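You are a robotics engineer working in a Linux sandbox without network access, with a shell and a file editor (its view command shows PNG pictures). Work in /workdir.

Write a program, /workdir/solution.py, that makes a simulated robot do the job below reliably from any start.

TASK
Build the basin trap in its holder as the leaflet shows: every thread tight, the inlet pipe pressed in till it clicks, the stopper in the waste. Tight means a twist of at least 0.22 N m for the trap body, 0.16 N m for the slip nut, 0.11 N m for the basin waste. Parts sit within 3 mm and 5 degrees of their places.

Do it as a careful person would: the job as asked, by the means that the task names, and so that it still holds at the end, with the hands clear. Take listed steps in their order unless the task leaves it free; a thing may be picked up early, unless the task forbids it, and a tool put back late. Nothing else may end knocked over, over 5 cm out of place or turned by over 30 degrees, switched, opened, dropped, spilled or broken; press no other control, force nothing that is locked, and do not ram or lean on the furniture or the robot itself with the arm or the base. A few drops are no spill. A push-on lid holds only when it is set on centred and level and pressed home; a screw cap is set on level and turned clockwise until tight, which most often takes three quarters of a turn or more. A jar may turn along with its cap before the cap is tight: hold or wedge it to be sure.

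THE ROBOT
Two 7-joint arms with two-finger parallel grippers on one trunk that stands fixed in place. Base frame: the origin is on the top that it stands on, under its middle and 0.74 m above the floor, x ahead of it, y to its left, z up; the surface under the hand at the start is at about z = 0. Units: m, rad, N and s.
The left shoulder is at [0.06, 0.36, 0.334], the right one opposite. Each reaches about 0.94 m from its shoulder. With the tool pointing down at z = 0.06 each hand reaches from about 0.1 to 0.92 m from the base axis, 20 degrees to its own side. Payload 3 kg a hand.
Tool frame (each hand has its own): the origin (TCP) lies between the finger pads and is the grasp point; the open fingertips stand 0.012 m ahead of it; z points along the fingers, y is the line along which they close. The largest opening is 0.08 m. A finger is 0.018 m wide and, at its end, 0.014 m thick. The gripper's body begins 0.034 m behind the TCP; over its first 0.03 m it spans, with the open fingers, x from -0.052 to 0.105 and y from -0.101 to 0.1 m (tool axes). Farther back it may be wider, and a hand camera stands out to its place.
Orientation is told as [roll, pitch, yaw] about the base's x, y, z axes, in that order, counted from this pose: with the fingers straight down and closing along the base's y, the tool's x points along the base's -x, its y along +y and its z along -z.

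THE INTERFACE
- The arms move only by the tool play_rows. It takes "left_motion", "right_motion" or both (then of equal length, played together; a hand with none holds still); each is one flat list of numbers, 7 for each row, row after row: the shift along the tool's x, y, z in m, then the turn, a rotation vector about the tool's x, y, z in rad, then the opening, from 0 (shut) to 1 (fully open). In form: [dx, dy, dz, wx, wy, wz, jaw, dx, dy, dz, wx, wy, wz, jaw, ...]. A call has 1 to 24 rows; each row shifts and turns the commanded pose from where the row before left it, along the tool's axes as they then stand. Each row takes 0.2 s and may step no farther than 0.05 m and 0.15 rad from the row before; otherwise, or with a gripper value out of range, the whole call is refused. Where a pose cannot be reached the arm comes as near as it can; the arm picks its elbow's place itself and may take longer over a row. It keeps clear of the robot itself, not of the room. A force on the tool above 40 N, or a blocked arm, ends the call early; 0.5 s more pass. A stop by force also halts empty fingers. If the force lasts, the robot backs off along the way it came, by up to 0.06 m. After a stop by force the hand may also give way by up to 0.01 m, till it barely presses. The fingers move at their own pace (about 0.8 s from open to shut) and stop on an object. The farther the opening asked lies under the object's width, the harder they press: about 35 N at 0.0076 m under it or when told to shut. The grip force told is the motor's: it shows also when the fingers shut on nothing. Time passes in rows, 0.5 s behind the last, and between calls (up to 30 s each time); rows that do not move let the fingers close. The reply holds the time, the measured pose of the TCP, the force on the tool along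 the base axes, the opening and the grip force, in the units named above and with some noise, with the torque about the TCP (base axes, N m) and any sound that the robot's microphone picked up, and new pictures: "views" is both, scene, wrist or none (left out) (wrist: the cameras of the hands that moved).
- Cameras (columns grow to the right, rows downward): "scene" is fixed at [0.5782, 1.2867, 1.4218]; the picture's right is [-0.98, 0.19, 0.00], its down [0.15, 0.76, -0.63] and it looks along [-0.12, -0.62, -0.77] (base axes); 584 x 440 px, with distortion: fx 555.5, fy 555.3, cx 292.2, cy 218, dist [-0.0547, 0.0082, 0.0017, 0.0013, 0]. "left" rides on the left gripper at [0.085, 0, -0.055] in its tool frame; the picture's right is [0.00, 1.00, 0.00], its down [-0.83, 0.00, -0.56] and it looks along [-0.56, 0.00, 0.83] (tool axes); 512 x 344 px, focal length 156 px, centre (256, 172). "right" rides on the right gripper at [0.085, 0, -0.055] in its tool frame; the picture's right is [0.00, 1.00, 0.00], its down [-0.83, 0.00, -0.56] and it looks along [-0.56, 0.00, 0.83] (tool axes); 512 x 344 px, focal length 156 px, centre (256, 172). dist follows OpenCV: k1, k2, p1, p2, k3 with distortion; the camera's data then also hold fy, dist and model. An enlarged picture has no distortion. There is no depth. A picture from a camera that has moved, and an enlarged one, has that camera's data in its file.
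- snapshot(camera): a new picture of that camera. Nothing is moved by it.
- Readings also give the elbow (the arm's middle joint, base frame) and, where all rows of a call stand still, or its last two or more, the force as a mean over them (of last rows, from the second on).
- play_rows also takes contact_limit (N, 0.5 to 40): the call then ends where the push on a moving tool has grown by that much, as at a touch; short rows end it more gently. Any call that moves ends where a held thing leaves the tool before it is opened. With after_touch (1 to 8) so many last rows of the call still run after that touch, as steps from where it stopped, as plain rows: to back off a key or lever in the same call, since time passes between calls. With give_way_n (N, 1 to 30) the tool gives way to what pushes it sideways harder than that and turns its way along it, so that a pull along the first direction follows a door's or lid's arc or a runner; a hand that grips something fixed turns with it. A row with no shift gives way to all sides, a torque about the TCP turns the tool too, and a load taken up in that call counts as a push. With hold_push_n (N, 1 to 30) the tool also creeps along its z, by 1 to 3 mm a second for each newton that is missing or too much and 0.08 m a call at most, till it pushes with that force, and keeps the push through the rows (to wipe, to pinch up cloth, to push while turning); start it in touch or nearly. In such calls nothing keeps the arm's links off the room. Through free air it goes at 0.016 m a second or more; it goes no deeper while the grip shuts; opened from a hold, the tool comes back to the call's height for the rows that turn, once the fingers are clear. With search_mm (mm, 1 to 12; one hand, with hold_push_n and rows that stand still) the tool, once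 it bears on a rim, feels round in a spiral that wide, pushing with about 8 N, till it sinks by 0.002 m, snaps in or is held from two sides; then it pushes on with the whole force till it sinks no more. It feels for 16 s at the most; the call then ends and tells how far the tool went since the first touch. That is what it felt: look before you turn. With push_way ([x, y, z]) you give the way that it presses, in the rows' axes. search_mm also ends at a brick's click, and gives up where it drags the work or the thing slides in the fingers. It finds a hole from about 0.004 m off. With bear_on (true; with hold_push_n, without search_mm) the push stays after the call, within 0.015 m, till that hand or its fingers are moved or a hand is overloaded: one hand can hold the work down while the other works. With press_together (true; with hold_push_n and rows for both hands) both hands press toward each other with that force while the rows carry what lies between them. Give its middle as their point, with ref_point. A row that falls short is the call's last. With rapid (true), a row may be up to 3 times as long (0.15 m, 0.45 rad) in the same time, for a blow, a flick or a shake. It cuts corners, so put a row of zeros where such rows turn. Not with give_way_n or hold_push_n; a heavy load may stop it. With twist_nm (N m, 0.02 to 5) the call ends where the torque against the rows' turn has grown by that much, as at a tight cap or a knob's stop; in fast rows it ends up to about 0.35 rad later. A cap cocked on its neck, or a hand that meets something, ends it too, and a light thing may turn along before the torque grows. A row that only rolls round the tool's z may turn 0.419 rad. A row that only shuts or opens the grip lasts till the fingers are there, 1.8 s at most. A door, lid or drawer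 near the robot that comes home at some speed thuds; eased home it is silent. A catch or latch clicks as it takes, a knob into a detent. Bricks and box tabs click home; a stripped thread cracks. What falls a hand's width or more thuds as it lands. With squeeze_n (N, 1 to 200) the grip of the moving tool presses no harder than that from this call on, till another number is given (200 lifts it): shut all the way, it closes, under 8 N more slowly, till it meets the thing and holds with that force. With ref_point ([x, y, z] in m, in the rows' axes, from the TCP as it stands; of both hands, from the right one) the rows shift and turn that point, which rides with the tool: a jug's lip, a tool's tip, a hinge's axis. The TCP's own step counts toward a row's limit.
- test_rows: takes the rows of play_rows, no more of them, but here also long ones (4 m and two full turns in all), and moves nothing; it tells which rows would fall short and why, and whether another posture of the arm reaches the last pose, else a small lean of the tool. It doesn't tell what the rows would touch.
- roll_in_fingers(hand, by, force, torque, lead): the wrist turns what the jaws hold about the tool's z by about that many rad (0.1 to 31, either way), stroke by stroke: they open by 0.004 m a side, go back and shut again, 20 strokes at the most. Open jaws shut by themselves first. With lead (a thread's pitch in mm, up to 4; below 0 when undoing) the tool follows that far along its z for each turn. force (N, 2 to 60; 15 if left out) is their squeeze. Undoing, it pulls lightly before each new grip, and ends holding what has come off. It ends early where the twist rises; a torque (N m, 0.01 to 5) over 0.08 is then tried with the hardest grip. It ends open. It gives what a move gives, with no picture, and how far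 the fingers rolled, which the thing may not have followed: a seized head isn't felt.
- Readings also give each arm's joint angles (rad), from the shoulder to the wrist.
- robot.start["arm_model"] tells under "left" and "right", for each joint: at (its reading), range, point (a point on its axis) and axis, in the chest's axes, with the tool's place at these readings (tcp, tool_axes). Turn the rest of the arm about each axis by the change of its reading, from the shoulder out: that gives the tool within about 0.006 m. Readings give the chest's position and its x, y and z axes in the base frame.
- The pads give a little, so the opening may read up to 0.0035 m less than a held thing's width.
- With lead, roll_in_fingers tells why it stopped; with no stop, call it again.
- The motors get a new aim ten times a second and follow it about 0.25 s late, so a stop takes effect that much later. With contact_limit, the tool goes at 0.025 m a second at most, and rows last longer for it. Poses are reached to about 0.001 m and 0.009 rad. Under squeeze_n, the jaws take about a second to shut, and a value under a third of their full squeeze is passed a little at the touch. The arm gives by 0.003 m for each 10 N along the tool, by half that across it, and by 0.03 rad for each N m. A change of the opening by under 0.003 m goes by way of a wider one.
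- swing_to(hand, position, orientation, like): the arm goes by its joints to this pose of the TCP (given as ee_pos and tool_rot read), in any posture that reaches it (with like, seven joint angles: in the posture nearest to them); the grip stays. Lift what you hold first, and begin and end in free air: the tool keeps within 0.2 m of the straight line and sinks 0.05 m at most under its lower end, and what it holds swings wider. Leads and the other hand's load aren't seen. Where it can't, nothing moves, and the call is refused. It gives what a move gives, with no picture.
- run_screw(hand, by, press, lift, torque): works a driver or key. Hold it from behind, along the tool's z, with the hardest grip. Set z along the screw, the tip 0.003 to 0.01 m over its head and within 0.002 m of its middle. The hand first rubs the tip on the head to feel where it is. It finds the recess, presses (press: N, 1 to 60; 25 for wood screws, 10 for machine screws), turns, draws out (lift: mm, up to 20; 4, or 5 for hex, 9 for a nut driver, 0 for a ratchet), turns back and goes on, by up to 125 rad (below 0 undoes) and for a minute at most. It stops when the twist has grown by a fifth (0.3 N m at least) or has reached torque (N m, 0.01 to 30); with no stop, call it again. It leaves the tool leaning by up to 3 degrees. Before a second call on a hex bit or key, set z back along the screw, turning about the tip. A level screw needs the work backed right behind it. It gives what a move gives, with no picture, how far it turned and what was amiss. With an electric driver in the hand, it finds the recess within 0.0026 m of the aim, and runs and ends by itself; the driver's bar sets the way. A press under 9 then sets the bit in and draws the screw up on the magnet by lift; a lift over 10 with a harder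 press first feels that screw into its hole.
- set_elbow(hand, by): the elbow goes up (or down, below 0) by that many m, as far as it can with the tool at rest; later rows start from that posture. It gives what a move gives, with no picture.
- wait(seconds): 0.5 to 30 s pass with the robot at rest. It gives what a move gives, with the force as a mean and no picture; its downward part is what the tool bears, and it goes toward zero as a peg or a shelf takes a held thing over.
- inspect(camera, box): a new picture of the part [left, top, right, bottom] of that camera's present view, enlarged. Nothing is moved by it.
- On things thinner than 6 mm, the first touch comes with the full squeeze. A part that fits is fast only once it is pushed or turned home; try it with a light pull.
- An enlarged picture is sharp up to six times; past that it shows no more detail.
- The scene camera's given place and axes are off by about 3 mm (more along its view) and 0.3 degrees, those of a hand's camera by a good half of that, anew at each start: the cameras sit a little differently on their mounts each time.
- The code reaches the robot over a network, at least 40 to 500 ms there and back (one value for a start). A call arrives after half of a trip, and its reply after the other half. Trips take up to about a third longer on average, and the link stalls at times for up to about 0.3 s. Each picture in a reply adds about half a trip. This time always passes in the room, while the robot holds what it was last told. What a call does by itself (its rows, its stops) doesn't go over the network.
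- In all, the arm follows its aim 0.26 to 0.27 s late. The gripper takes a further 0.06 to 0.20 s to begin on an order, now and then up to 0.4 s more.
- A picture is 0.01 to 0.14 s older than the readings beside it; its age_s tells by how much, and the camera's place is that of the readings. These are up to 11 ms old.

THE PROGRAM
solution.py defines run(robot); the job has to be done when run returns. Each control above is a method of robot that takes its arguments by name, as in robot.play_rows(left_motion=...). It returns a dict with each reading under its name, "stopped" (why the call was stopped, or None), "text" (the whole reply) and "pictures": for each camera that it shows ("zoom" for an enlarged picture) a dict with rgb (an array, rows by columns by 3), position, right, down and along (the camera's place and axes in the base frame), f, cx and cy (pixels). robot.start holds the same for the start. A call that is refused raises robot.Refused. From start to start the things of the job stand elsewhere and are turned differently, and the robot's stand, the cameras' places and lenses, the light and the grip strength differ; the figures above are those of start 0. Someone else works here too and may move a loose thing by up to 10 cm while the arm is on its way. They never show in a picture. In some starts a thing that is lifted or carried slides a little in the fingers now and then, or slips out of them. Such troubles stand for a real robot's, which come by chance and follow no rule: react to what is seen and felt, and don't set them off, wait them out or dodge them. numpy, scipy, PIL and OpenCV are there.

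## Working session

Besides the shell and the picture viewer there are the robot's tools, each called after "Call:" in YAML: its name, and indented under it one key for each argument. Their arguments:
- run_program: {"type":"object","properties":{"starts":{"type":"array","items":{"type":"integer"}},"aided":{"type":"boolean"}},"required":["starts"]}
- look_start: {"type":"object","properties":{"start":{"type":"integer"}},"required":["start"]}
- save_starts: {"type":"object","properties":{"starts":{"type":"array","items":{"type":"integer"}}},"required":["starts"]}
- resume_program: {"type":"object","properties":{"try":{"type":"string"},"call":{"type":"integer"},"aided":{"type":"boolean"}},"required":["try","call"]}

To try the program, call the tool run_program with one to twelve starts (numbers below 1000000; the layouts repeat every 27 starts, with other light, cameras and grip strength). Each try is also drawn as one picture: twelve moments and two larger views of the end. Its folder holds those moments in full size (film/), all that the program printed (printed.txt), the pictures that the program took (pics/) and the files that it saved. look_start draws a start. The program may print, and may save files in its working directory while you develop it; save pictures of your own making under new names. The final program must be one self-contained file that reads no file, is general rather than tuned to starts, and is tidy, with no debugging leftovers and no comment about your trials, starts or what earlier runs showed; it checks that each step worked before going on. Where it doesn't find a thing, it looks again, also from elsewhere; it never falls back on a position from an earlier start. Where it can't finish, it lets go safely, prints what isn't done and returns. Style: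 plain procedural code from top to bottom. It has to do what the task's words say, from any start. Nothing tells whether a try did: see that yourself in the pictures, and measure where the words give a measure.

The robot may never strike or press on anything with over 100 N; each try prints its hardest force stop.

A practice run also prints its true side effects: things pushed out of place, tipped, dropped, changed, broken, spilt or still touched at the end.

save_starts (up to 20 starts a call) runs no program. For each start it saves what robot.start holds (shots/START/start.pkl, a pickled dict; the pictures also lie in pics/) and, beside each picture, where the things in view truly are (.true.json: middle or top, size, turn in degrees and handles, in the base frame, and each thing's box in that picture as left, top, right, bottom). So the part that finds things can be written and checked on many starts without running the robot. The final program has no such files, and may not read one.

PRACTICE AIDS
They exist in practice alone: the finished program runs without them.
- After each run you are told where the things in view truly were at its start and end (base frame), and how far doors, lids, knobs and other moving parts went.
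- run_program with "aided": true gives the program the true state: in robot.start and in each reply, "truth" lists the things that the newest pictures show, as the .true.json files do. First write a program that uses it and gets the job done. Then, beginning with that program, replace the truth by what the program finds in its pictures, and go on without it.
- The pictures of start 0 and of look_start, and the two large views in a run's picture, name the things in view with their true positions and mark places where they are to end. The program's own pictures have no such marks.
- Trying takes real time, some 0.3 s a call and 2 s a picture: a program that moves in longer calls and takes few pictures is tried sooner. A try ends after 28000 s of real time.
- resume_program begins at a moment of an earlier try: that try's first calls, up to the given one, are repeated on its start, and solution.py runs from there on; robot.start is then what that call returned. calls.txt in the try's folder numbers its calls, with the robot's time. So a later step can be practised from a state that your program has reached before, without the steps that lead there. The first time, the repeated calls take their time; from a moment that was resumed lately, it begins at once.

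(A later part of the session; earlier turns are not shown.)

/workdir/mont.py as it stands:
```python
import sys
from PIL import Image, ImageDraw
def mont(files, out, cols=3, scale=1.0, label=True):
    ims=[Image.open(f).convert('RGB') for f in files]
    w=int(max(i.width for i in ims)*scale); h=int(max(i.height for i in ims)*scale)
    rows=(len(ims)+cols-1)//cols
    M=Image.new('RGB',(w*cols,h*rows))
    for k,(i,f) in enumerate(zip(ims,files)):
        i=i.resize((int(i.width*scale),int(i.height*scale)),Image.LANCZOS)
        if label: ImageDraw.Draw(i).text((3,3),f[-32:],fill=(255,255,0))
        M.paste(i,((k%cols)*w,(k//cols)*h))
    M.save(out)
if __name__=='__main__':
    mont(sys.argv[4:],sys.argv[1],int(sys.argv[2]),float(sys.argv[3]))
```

View /workdir/tmp/a.png

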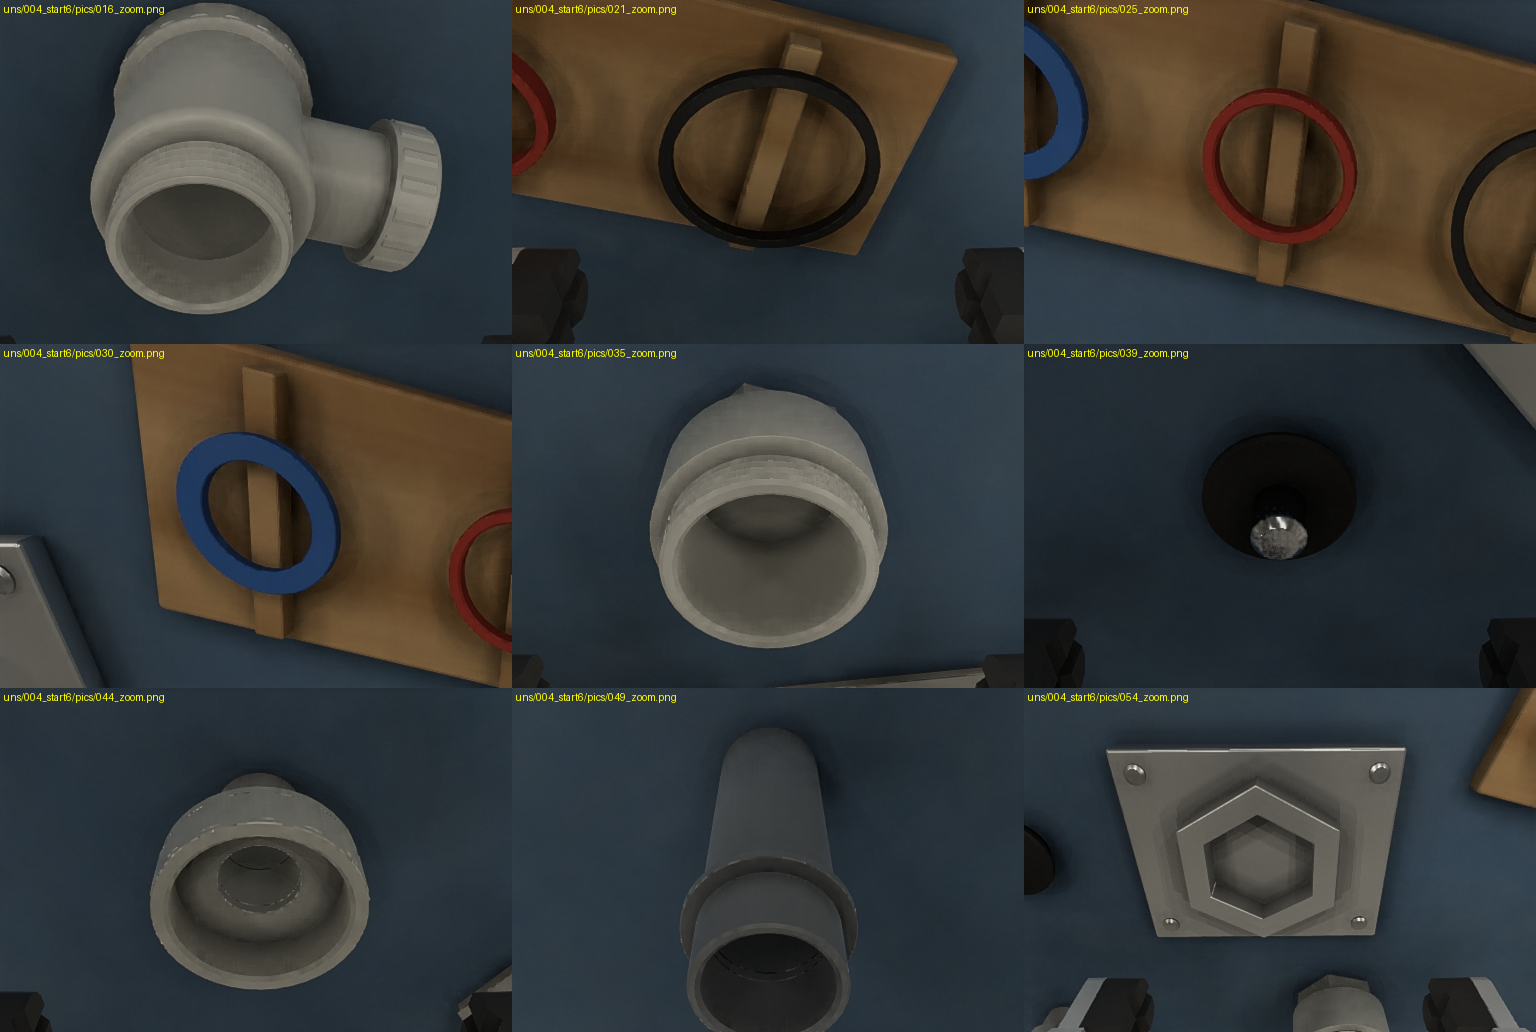

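```bash
cd /workdir
python3 - <<'EOF'
import pickle, numpy as np
from scipy.spatial.transform import Rotation as Rot
np.set_printoptions(suppress=True,precision=4,linewidth=200)
def fk(m,q):
    R=np.eye(3);t=np.zeros(3)
    for p,a,q0,qi in zip(m['point'],m['axis'],m['at'],q):
        Ri=Rot.from_rotvec(np.array(a)/np.linalg.norm(a)*(qi-q0)).as_matrix()
        t=t+R@(p-Ri@p); R=R@Ri
    return R@m['tcp']+t, R@np.array(m['tool_axes']).T
s0=pickle.load(open('shots/0/start.pkl','rb'))
for h in ('left','right'):
    m=s0['arm_model'][h]
    print(h,'zero',fk(m,np.zeros(7)))
    R=np.eye(3);t=np.zeros(3)
    for p,a,q0 in zip(m['point'],m['axis'],m['at']):
        print(R@p+t,R@a)
        Ri=Rot.from_rotvec(np.array(a)/np.linalg.norm(a)*(-q0)).as_matrix()
        t=t+R@(p-Ri@p); R=R@Ri
for i in range(0,20,3):
    s=pickle.load(open(f'shots/{i}/start.pkl','rb'))
    for h in ('left','right'):
        p,R=fk(s0['arm_model'][h],s[h+'_joint angles'])
        print(i,h,p+s['chest position']-s[h+'_ee_pos'],s['chest position'],s[h+'_ee_pos'],s[h+'_tool_rot'])
print(fk(s0['arm_model']['left'],[0.014, -0.833, 0.243, 2.998, 0.209, 0.97, -0.438])[0]+[0,0,.3339],[0.3294, 0.3008, 0.2494])
EOF
python3 mont.py tmp/b.png 4 0.75 shots/{10,11,12,13,14,15,16,17,18,19}/pics/000_scene.png
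```

```text
left zero (array([-0.0279,  0.3599,  0.9071]), array([[ 1.    , -0.0004,  0.0001],
       [ 0.0004,  1.    ,  0.    ],
       [-0.0001, -0.    ,  1.    ]]))
[0.06 0.36 0.  ] [ 0.  0. -1.]
[0.06 0.36 0.  ] [-0.  1.  0.]
[0.0601 0.36   0.316 ] [-0.0001 -0.     -1.    ]
[0.1425 0.3601 0.316 ] [-0.0002  1.     -0.    ]
[0.0599 0.36   0.7001] [-0.  0. -1.]
[0.0599 0.36   0.7001] [-0.0002  1.     -0.0001]
[-0.028   0.3599  0.8071] [-0.0001 -0.     -1.    ]
right zero (array([-0.0279, -0.36  ,  0.9071]), array([[ 1.    ,  0.0001,  0.0001],
       [-0.0001,  1.    , -0.    ],
       [-0.0001,  0.    ,  1.    ]]))
[ 0.06 -0.36  0.  ] [0. 0. 1.]
[ 0.06 -0.36  0.  ] [0.0001 1.     0.    ]
[ 0.0599 -0.36    0.3161] [ 0. -0.  1.]
[ 0.1425 -0.36    0.316 ] [ 0.0001  1.     -0.    ]
[ 0.0601 -0.36    0.7001] [0.0001 0.0001 1.    ]
[ 0.0601 -0.36    0.7001] [ 0.0001  1.     -0.0001]
[-0.0279 -0.36    0.8071] [ 0.0001 -0.      1.    ]
0 left [-0.0004 -0.0002 -0.0001] [-0.0003, -0.0, 0.3339] [0.3648, 0.564, 0.3107] [0.0, 0.0, 0.0]
0 right [-0.0003 -0.0002 -0.0005] [-0.0003, -0.0, 0.3339] [0.5725, 0.0151, 0.2849] [0.0, 0.0, 0.0]
3 left [-0.0002  0.      0.0002] [-0.0001, 0.0001, 0.3342] [0.493, 0.434, 0.331] [0.0, 0.0, 0.0]
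3 right [-0.0006  0.0002 -0.0001] [-0.0001, 0.0001, 0.3342] [0.4853, 0.0104, 0.3113] [0.0, 0.0, 0.0]
6 left [ 0.     -0.     -0.0003] [0.0001, 0.0001, 0.3339] [0.429, 0.5171, 0.2942] [0.0, 0.0, 0.0]
6 right [-0.0004 -0.0003 -0.0013] [0.0001, 0.0001, 0.3339] [0.6943, -0.3599, 0.2408] [0.0, 0.0, 0.0]
9 left [-0.0001 -0.0005 -0.0001] [-0.0001, -0.0001, 0.3343] [0.5118, 0.435, 0.2872] [0.0, -0.001, 0.0]
9 right [-0.0003 -0.0004 -0.0001] [-0.0001, -0.0001, 0.3343] [0.5548, -0.074, 0.3341] [0.0, 0.0, 0.0]
12 left [-0.0004 -0.0001 -0.0006] [0.0, -0.0, 0.334] [0.4684, 0.5146, 0.351] [0.0, 0.0, 0.0]
12 right [ 0.0003 -0.0007  0.0001] [0.0, -0.0, 0.334] [0.5521, -0.014, 0.3254] [0.0, 0.0, 0.0]
15 left [ 0.      0.0001 -0.0001] [-0.0001, -0.0, 0.3339] [0.4554, 0.3663, 0.3359] [0.0, 0.0, 0.0]
15 right [-0.0005  0.0004 -0.0005] [-0.0001, -0.0, 0.3339] [0.5509, -0.0672, 0.3085] [0.0, 0.0, 0.0]
18 left [-0.0001 -0.0005 -0.    ] [-0.0001, 0.0, 0.3341] [0.3533, 0.5068, 0.3323] [0.0, 0.0, 0.0]
18 right [-0.     -0.0006 -0.0007] [-0.0001, 0.0, 0.3341] [0.5295, 0.0919, 0.2449] [0.0, 0.0, 0.0]
[0.3294 0.3008 0.2494] [0.3294, 0.3008, 0.2494]
```

View /workdir/tmp/b.png

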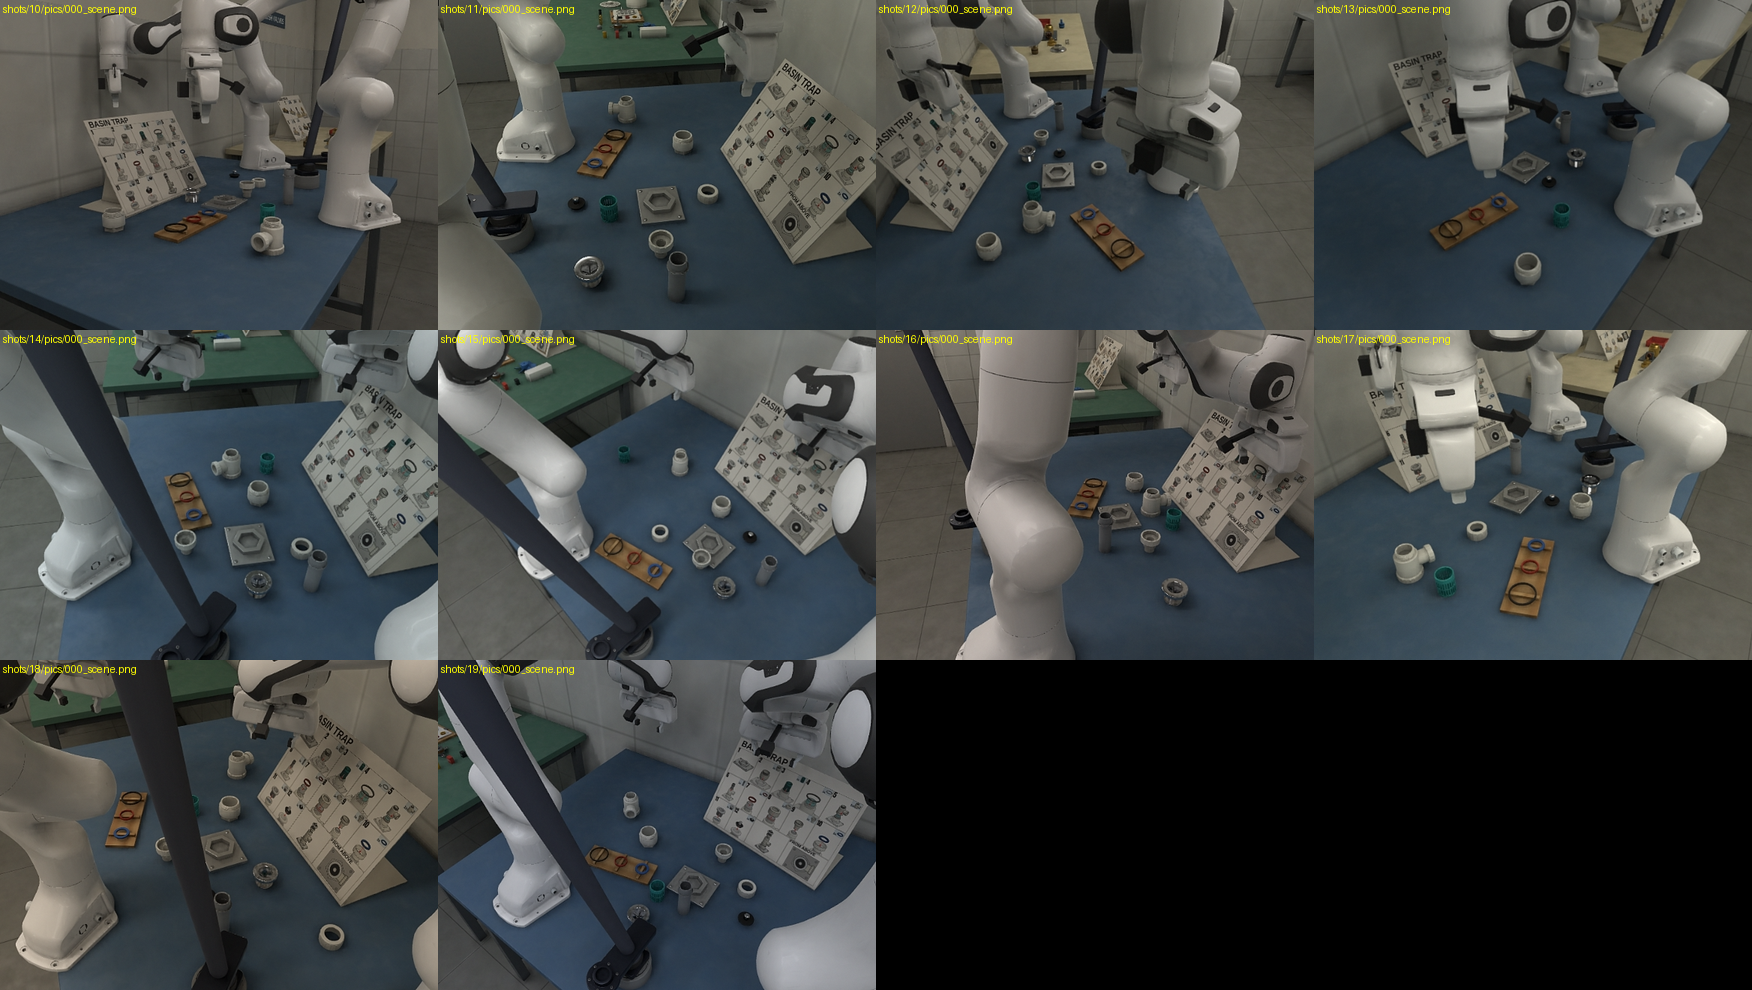

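```bash
cd /workdir; cat > tmp/tri.py <<'EOF'
import numpy as np, pickle, cv2
from PIL import Image, ImageDraw
def ld(i): return pickle.load(open(f'/workdir/shots/{i}/start.pkl','rb'))
def proj(c,P):
    d=np.asarray(P,float)-c['position']; z=d@c['along']; x=d@c['right']/z; y=d@c['down']/z
    if c.get('dist') is not None:
        k1,k2,p1,p2,_=c['dist']; r=x*x+y*y; s=1+k1*r+k2*r*r
        x,y=x*s+2*p1*x*y+p2*(r+2*x*x), y*s+p1*(r+2*y*y)+2*p2*x*y
    return np.stack([x*c['f']+c['cx'],y*c['f']+c['cy']],-1)
if __name__=='__main__':
    # resample scene pictures onto the plane y=0 (side view of the mast) and z=0.1
    outs=[]
    for i in (10,17,13,7):
        c=ld(i)['pictures']['scene']
        x,z=np.meshgrid(np.arange(-0.3,0.15,0.001),np.arange(0.7,-0.03,-0.001))
        u=proj(c,np.stack([x,0*x,z],-1)).astype('f4')
        im=Image.fromarray(np.clip(cv2.remap(np.array(c['rgb']),u[...,0],u[...,1],cv2.INTER_CUBIC)*1.6,0,255).astype('u1')); d=ImageDraw.Draw(im)
        for k in np.arange(-0.3,0.15,0.05): d.line([((k+.3)*1000,0),((k+.3)*1000,730)],fill=(255,255,0) if abs(k)<1e-6 else (120,120,0))
        for k in np.arange(0,0.7,0.1): d.line([(0,700-k*1000),(450,700-k*1000)],fill=(120,120,0))
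        outs.append(np.array(im))
    Image.fromarray(np.hstack(outs)).save('/workdir/tmp/a.png')
EOF
python3 tmp/tri.py
```

```text
(no output)
```

View /workdir/tmp/a.png

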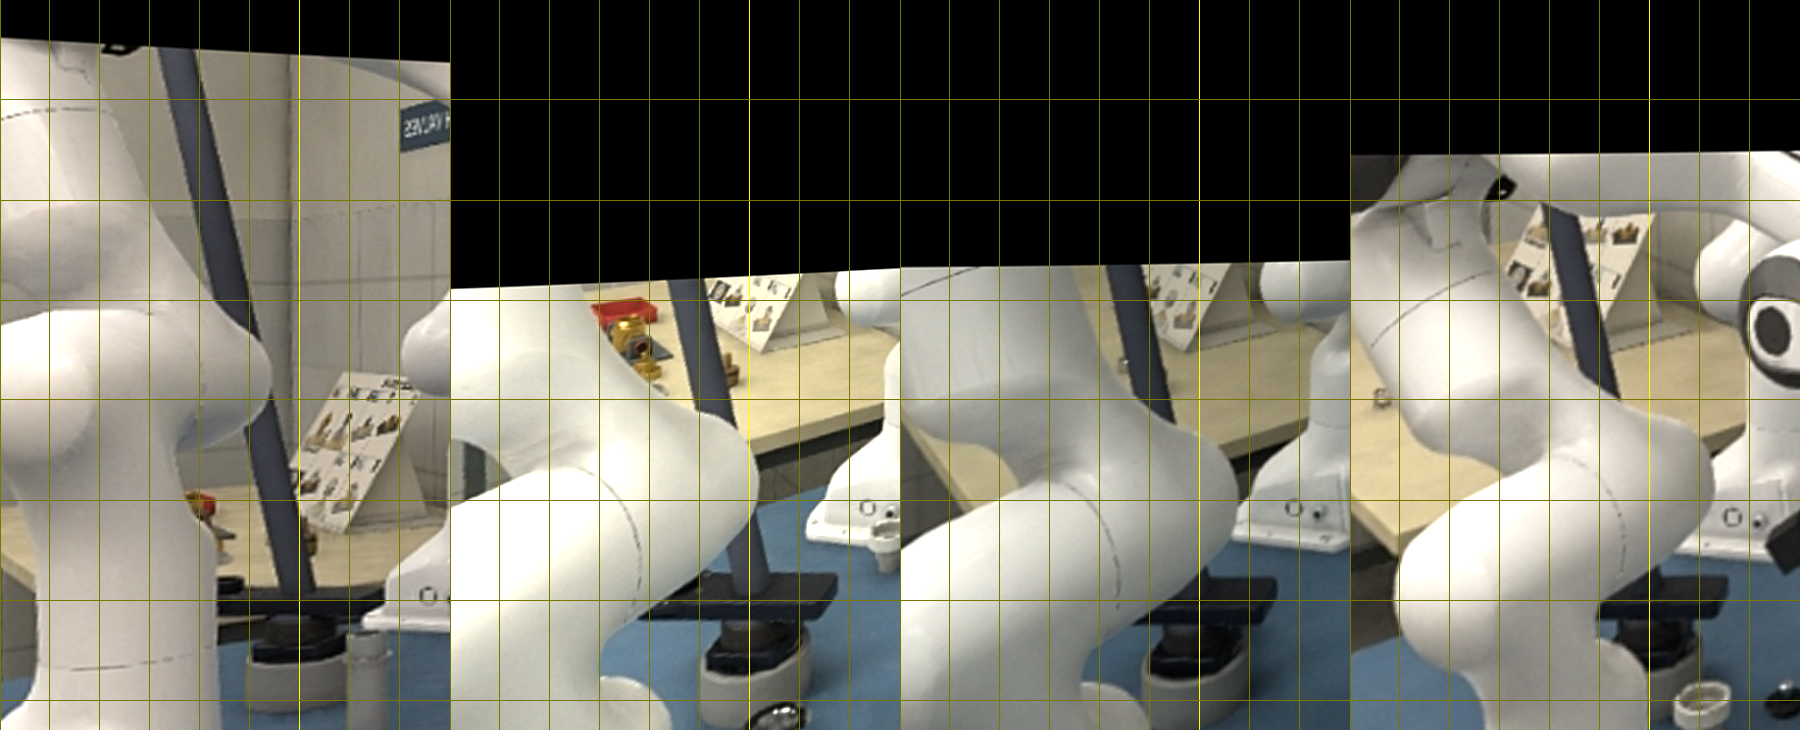

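```bash
cd /workdir; cat > tmp/top.py <<'EOF'
from tri import *
import json
outs=[]
for i in (4,6,9,2):
    c=ld(i)['pictures']['scene']
    y,x=np.meshgrid(np.arange(0.9,-0.7,-0.002),np.arange(1.0,-0.2,-0.002))
    u=proj(c,np.stack([x,y,0*x],-1)).astype('f4')
    im=Image.fromarray(np.clip(cv2.remap(np.array(c['rgb']),u[...,0],u[...,1],cv2.INTER_CUBIC)*1.5,0,255).astype('u1')); d=ImageDraw.Draw(im)
    for k in np.arange(-0.7,0.9,0.1): d.line([((.9-k)*500,0),((.9-k)*500,600)],fill=(255,255,0) if abs(k)<1e-6 else (120,120,0))
    for k in np.arange(-0.2,1,0.1): d.line([(0,(1-k)*500),(800,(1-k)*500)],fill=(255,255,0) if abs(k)<1e-6 else (120,120,0))
    t=[t for t in json.load(open(f'/workdir/shots/{i}/pics/000_scene.true.json'))['things'] if 'leaf' in t['name']][0]
    a=np.radians(t['yaw']); ex=np.array([np.cos(a),np.sin(a)]); ey=np.array([-ex[1],ex[0]])
    P=[np.array(t['centre'][:2])+sx*.21*ex+sy*.0965*ey for sx,sy in((1,1),(1,-1),(-1,-1),(-1,1),(1,1))]
    d.line([((.9-p[1])*500,(1-p[0])*500) for p in P],fill=(255,0,0))
    outs.append(np.array(im))
Image.fromarray(np.vstack([np.hstack(outs[:2]),np.hstack(outs[2:])])).save('/workdir/tmp/a.png')
EOF
cd tmp; python3 top.py
```

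```text
(no output)
```

View /workdir/tmp/a.png

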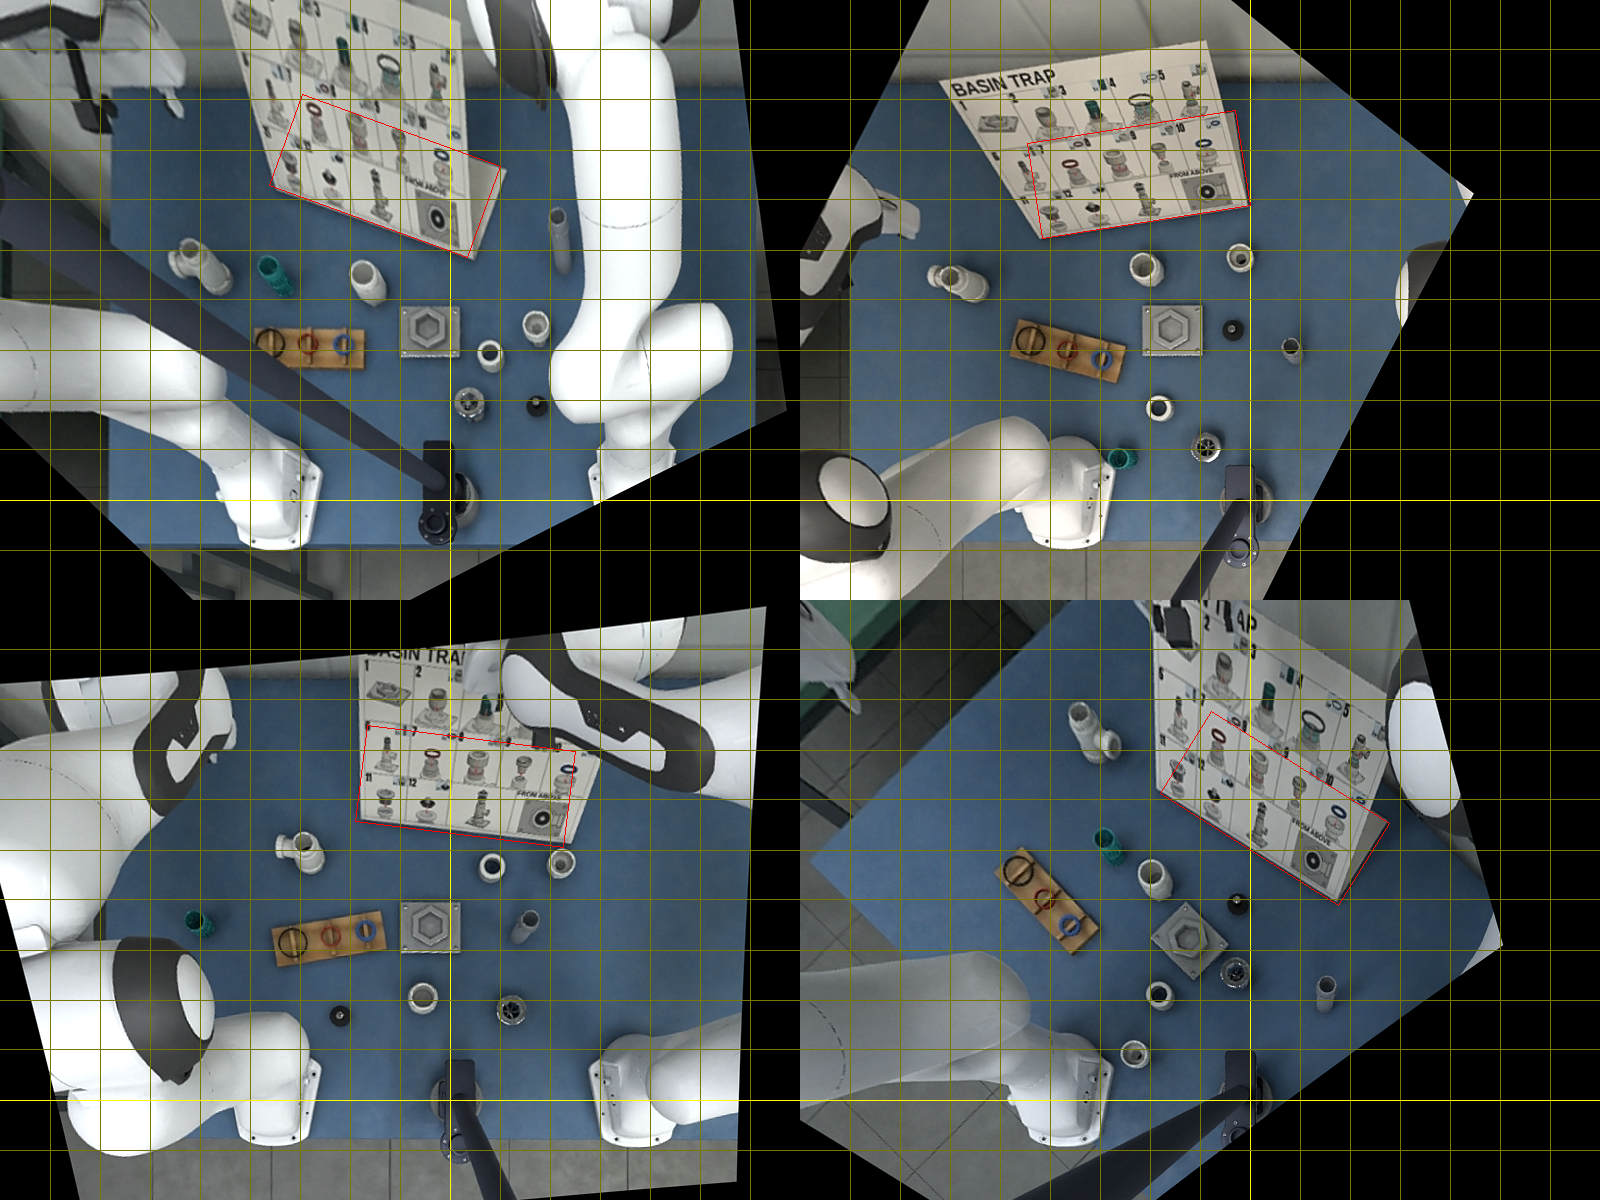

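```bash
cd /workdir; mkdir -p src
cat > src/kin.py <<'EOF'
import numpy as np
from scipy.spatial.transform import Rotation as Rot
HANDS=('left','right')
# link, x, y, z from the shoulder with all joints at zero, radius
LINK_BALLS = np.array([
    [1, 0, 0, -.17, .06], [1, 0, -.01, -.11, .062], [1, 0, -.045, -.055, .06], [1, 0, -.07, 0, .062],
    [2, 0, 0, 0, .06], [2, 0, .07, 0, .062], [2, 0, .045, .055, .06], [2, 0, .01, .11, .062], [2, 0, 0, .17, .06],
    [3, 0, 0, .22, .058], [3, .035, .03, .27, .056], [3, .0825, .055, .316, .058],
    [4, .0825, -.055, .316, .058], [4, .04, -.03, .365, .056], [4, 0, 0, .415, .058],
    [5, 0, 0, .47, .058], [5, 0, .04, .525, .052], [5, 0, .072, .585, .042], [5, 0, .085, .64, .042], [5, 0, .075, .7, .056],
    [6, 0, 0, .7, .054], [6, -.045, 0, .695, .05], [6, -.088, 0, .66, .05], [6, -.088, 0, .715, .047],
    [7, -.088, 0, .76, .046], [7, -.088, 0, .79, .046]])
def load_arm(start,hand):
    m=start['arm_model'][hand]
    R=np.eye(3); t=np.array(start['chest position'],float); pts=[];axs=[]
    for p,a,q in zip(np.array(m['point']),np.array(m['axis']),m['at']):
        a=a/np.linalg.norm(a); pts.append(R@p+t); axs.append(R@a)
        Ri=Rot.from_rotvec(-q*a).as_matrix(); t=t+R@(p-Ri@p); R=R@Ri
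    return dict(points=np.array(pts),axes=np.array(axs),tcp=R@m['tcp']+t,tool=R@np.array(m['tool_axes']).T,range=np.array(m['range']))
def frames(arm,q):
    q=np.atleast_2d(q); R=np.tile(np.eye(3),(len(q),1,1)); t=np.zeros((len(q),3)); Rs=[];ts=[]
    for i in range(7):
        Ri=Rot.from_rotvec(q[:,i,None]*arm['axes'][i]).as_matrix(); p=arm['points'][i]
        t=t+np.einsum('nij,nj->ni',R,p-Ri@p); R=R@Ri; Rs.append(R); ts.append(t)
    return np.stack(Rs,1),np.stack(ts,1)
def balls(arm,q):
    Rs,ts=frames(arm,q); k=LINK_BALLS[:,0].astype(int)-1
    return np.einsum('nbij,bj->nbi',Rs[:,k],LINK_BALLS[:,1:4]+arm['points'][0])+ts[:,k]
EOF
cat > tmp/ov.py <<'EOF'
from tri import *
import sys; sys.path.insert(0,'/workdir/src')
from kin import *
outs=[]
for i in (0,7,10,4):
    s=ld(i); c=s['pictures']['scene']; k=1.5
    im=Image.fromarray(np.clip(np.array(c['rgb'])*1.3,0,255).astype('u1')).resize((876,660),Image.BICUBIC); d=ImageDraw.Draw(im)
    for h in HANDS:
        B=balls(load_arm(s,h),s[h+'_joint angles'])[0]
        for b,r in zip(B,LINK_BALLS[:,4]):
            z=(b-c['position'])@c['along']
            if z<0.2: continue
            u=(proj(c,b)+.5)*k; rr=r/z*c['f']*k
            d.ellipse([u[0]-rr,u[1]-rr,u[0]+rr,u[1]+rr],outline=(255,0,0) if h=='left' else (0,200,0))
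    outs.append(np.array(im))
Image.fromarray(np.vstack([np.hstack(outs[:2]),np.hstack(outs[2:])])).save('/workdir/tmp/a.png')
EOF
cd tmp; python3 ov.py
```

```text
(no output)
```

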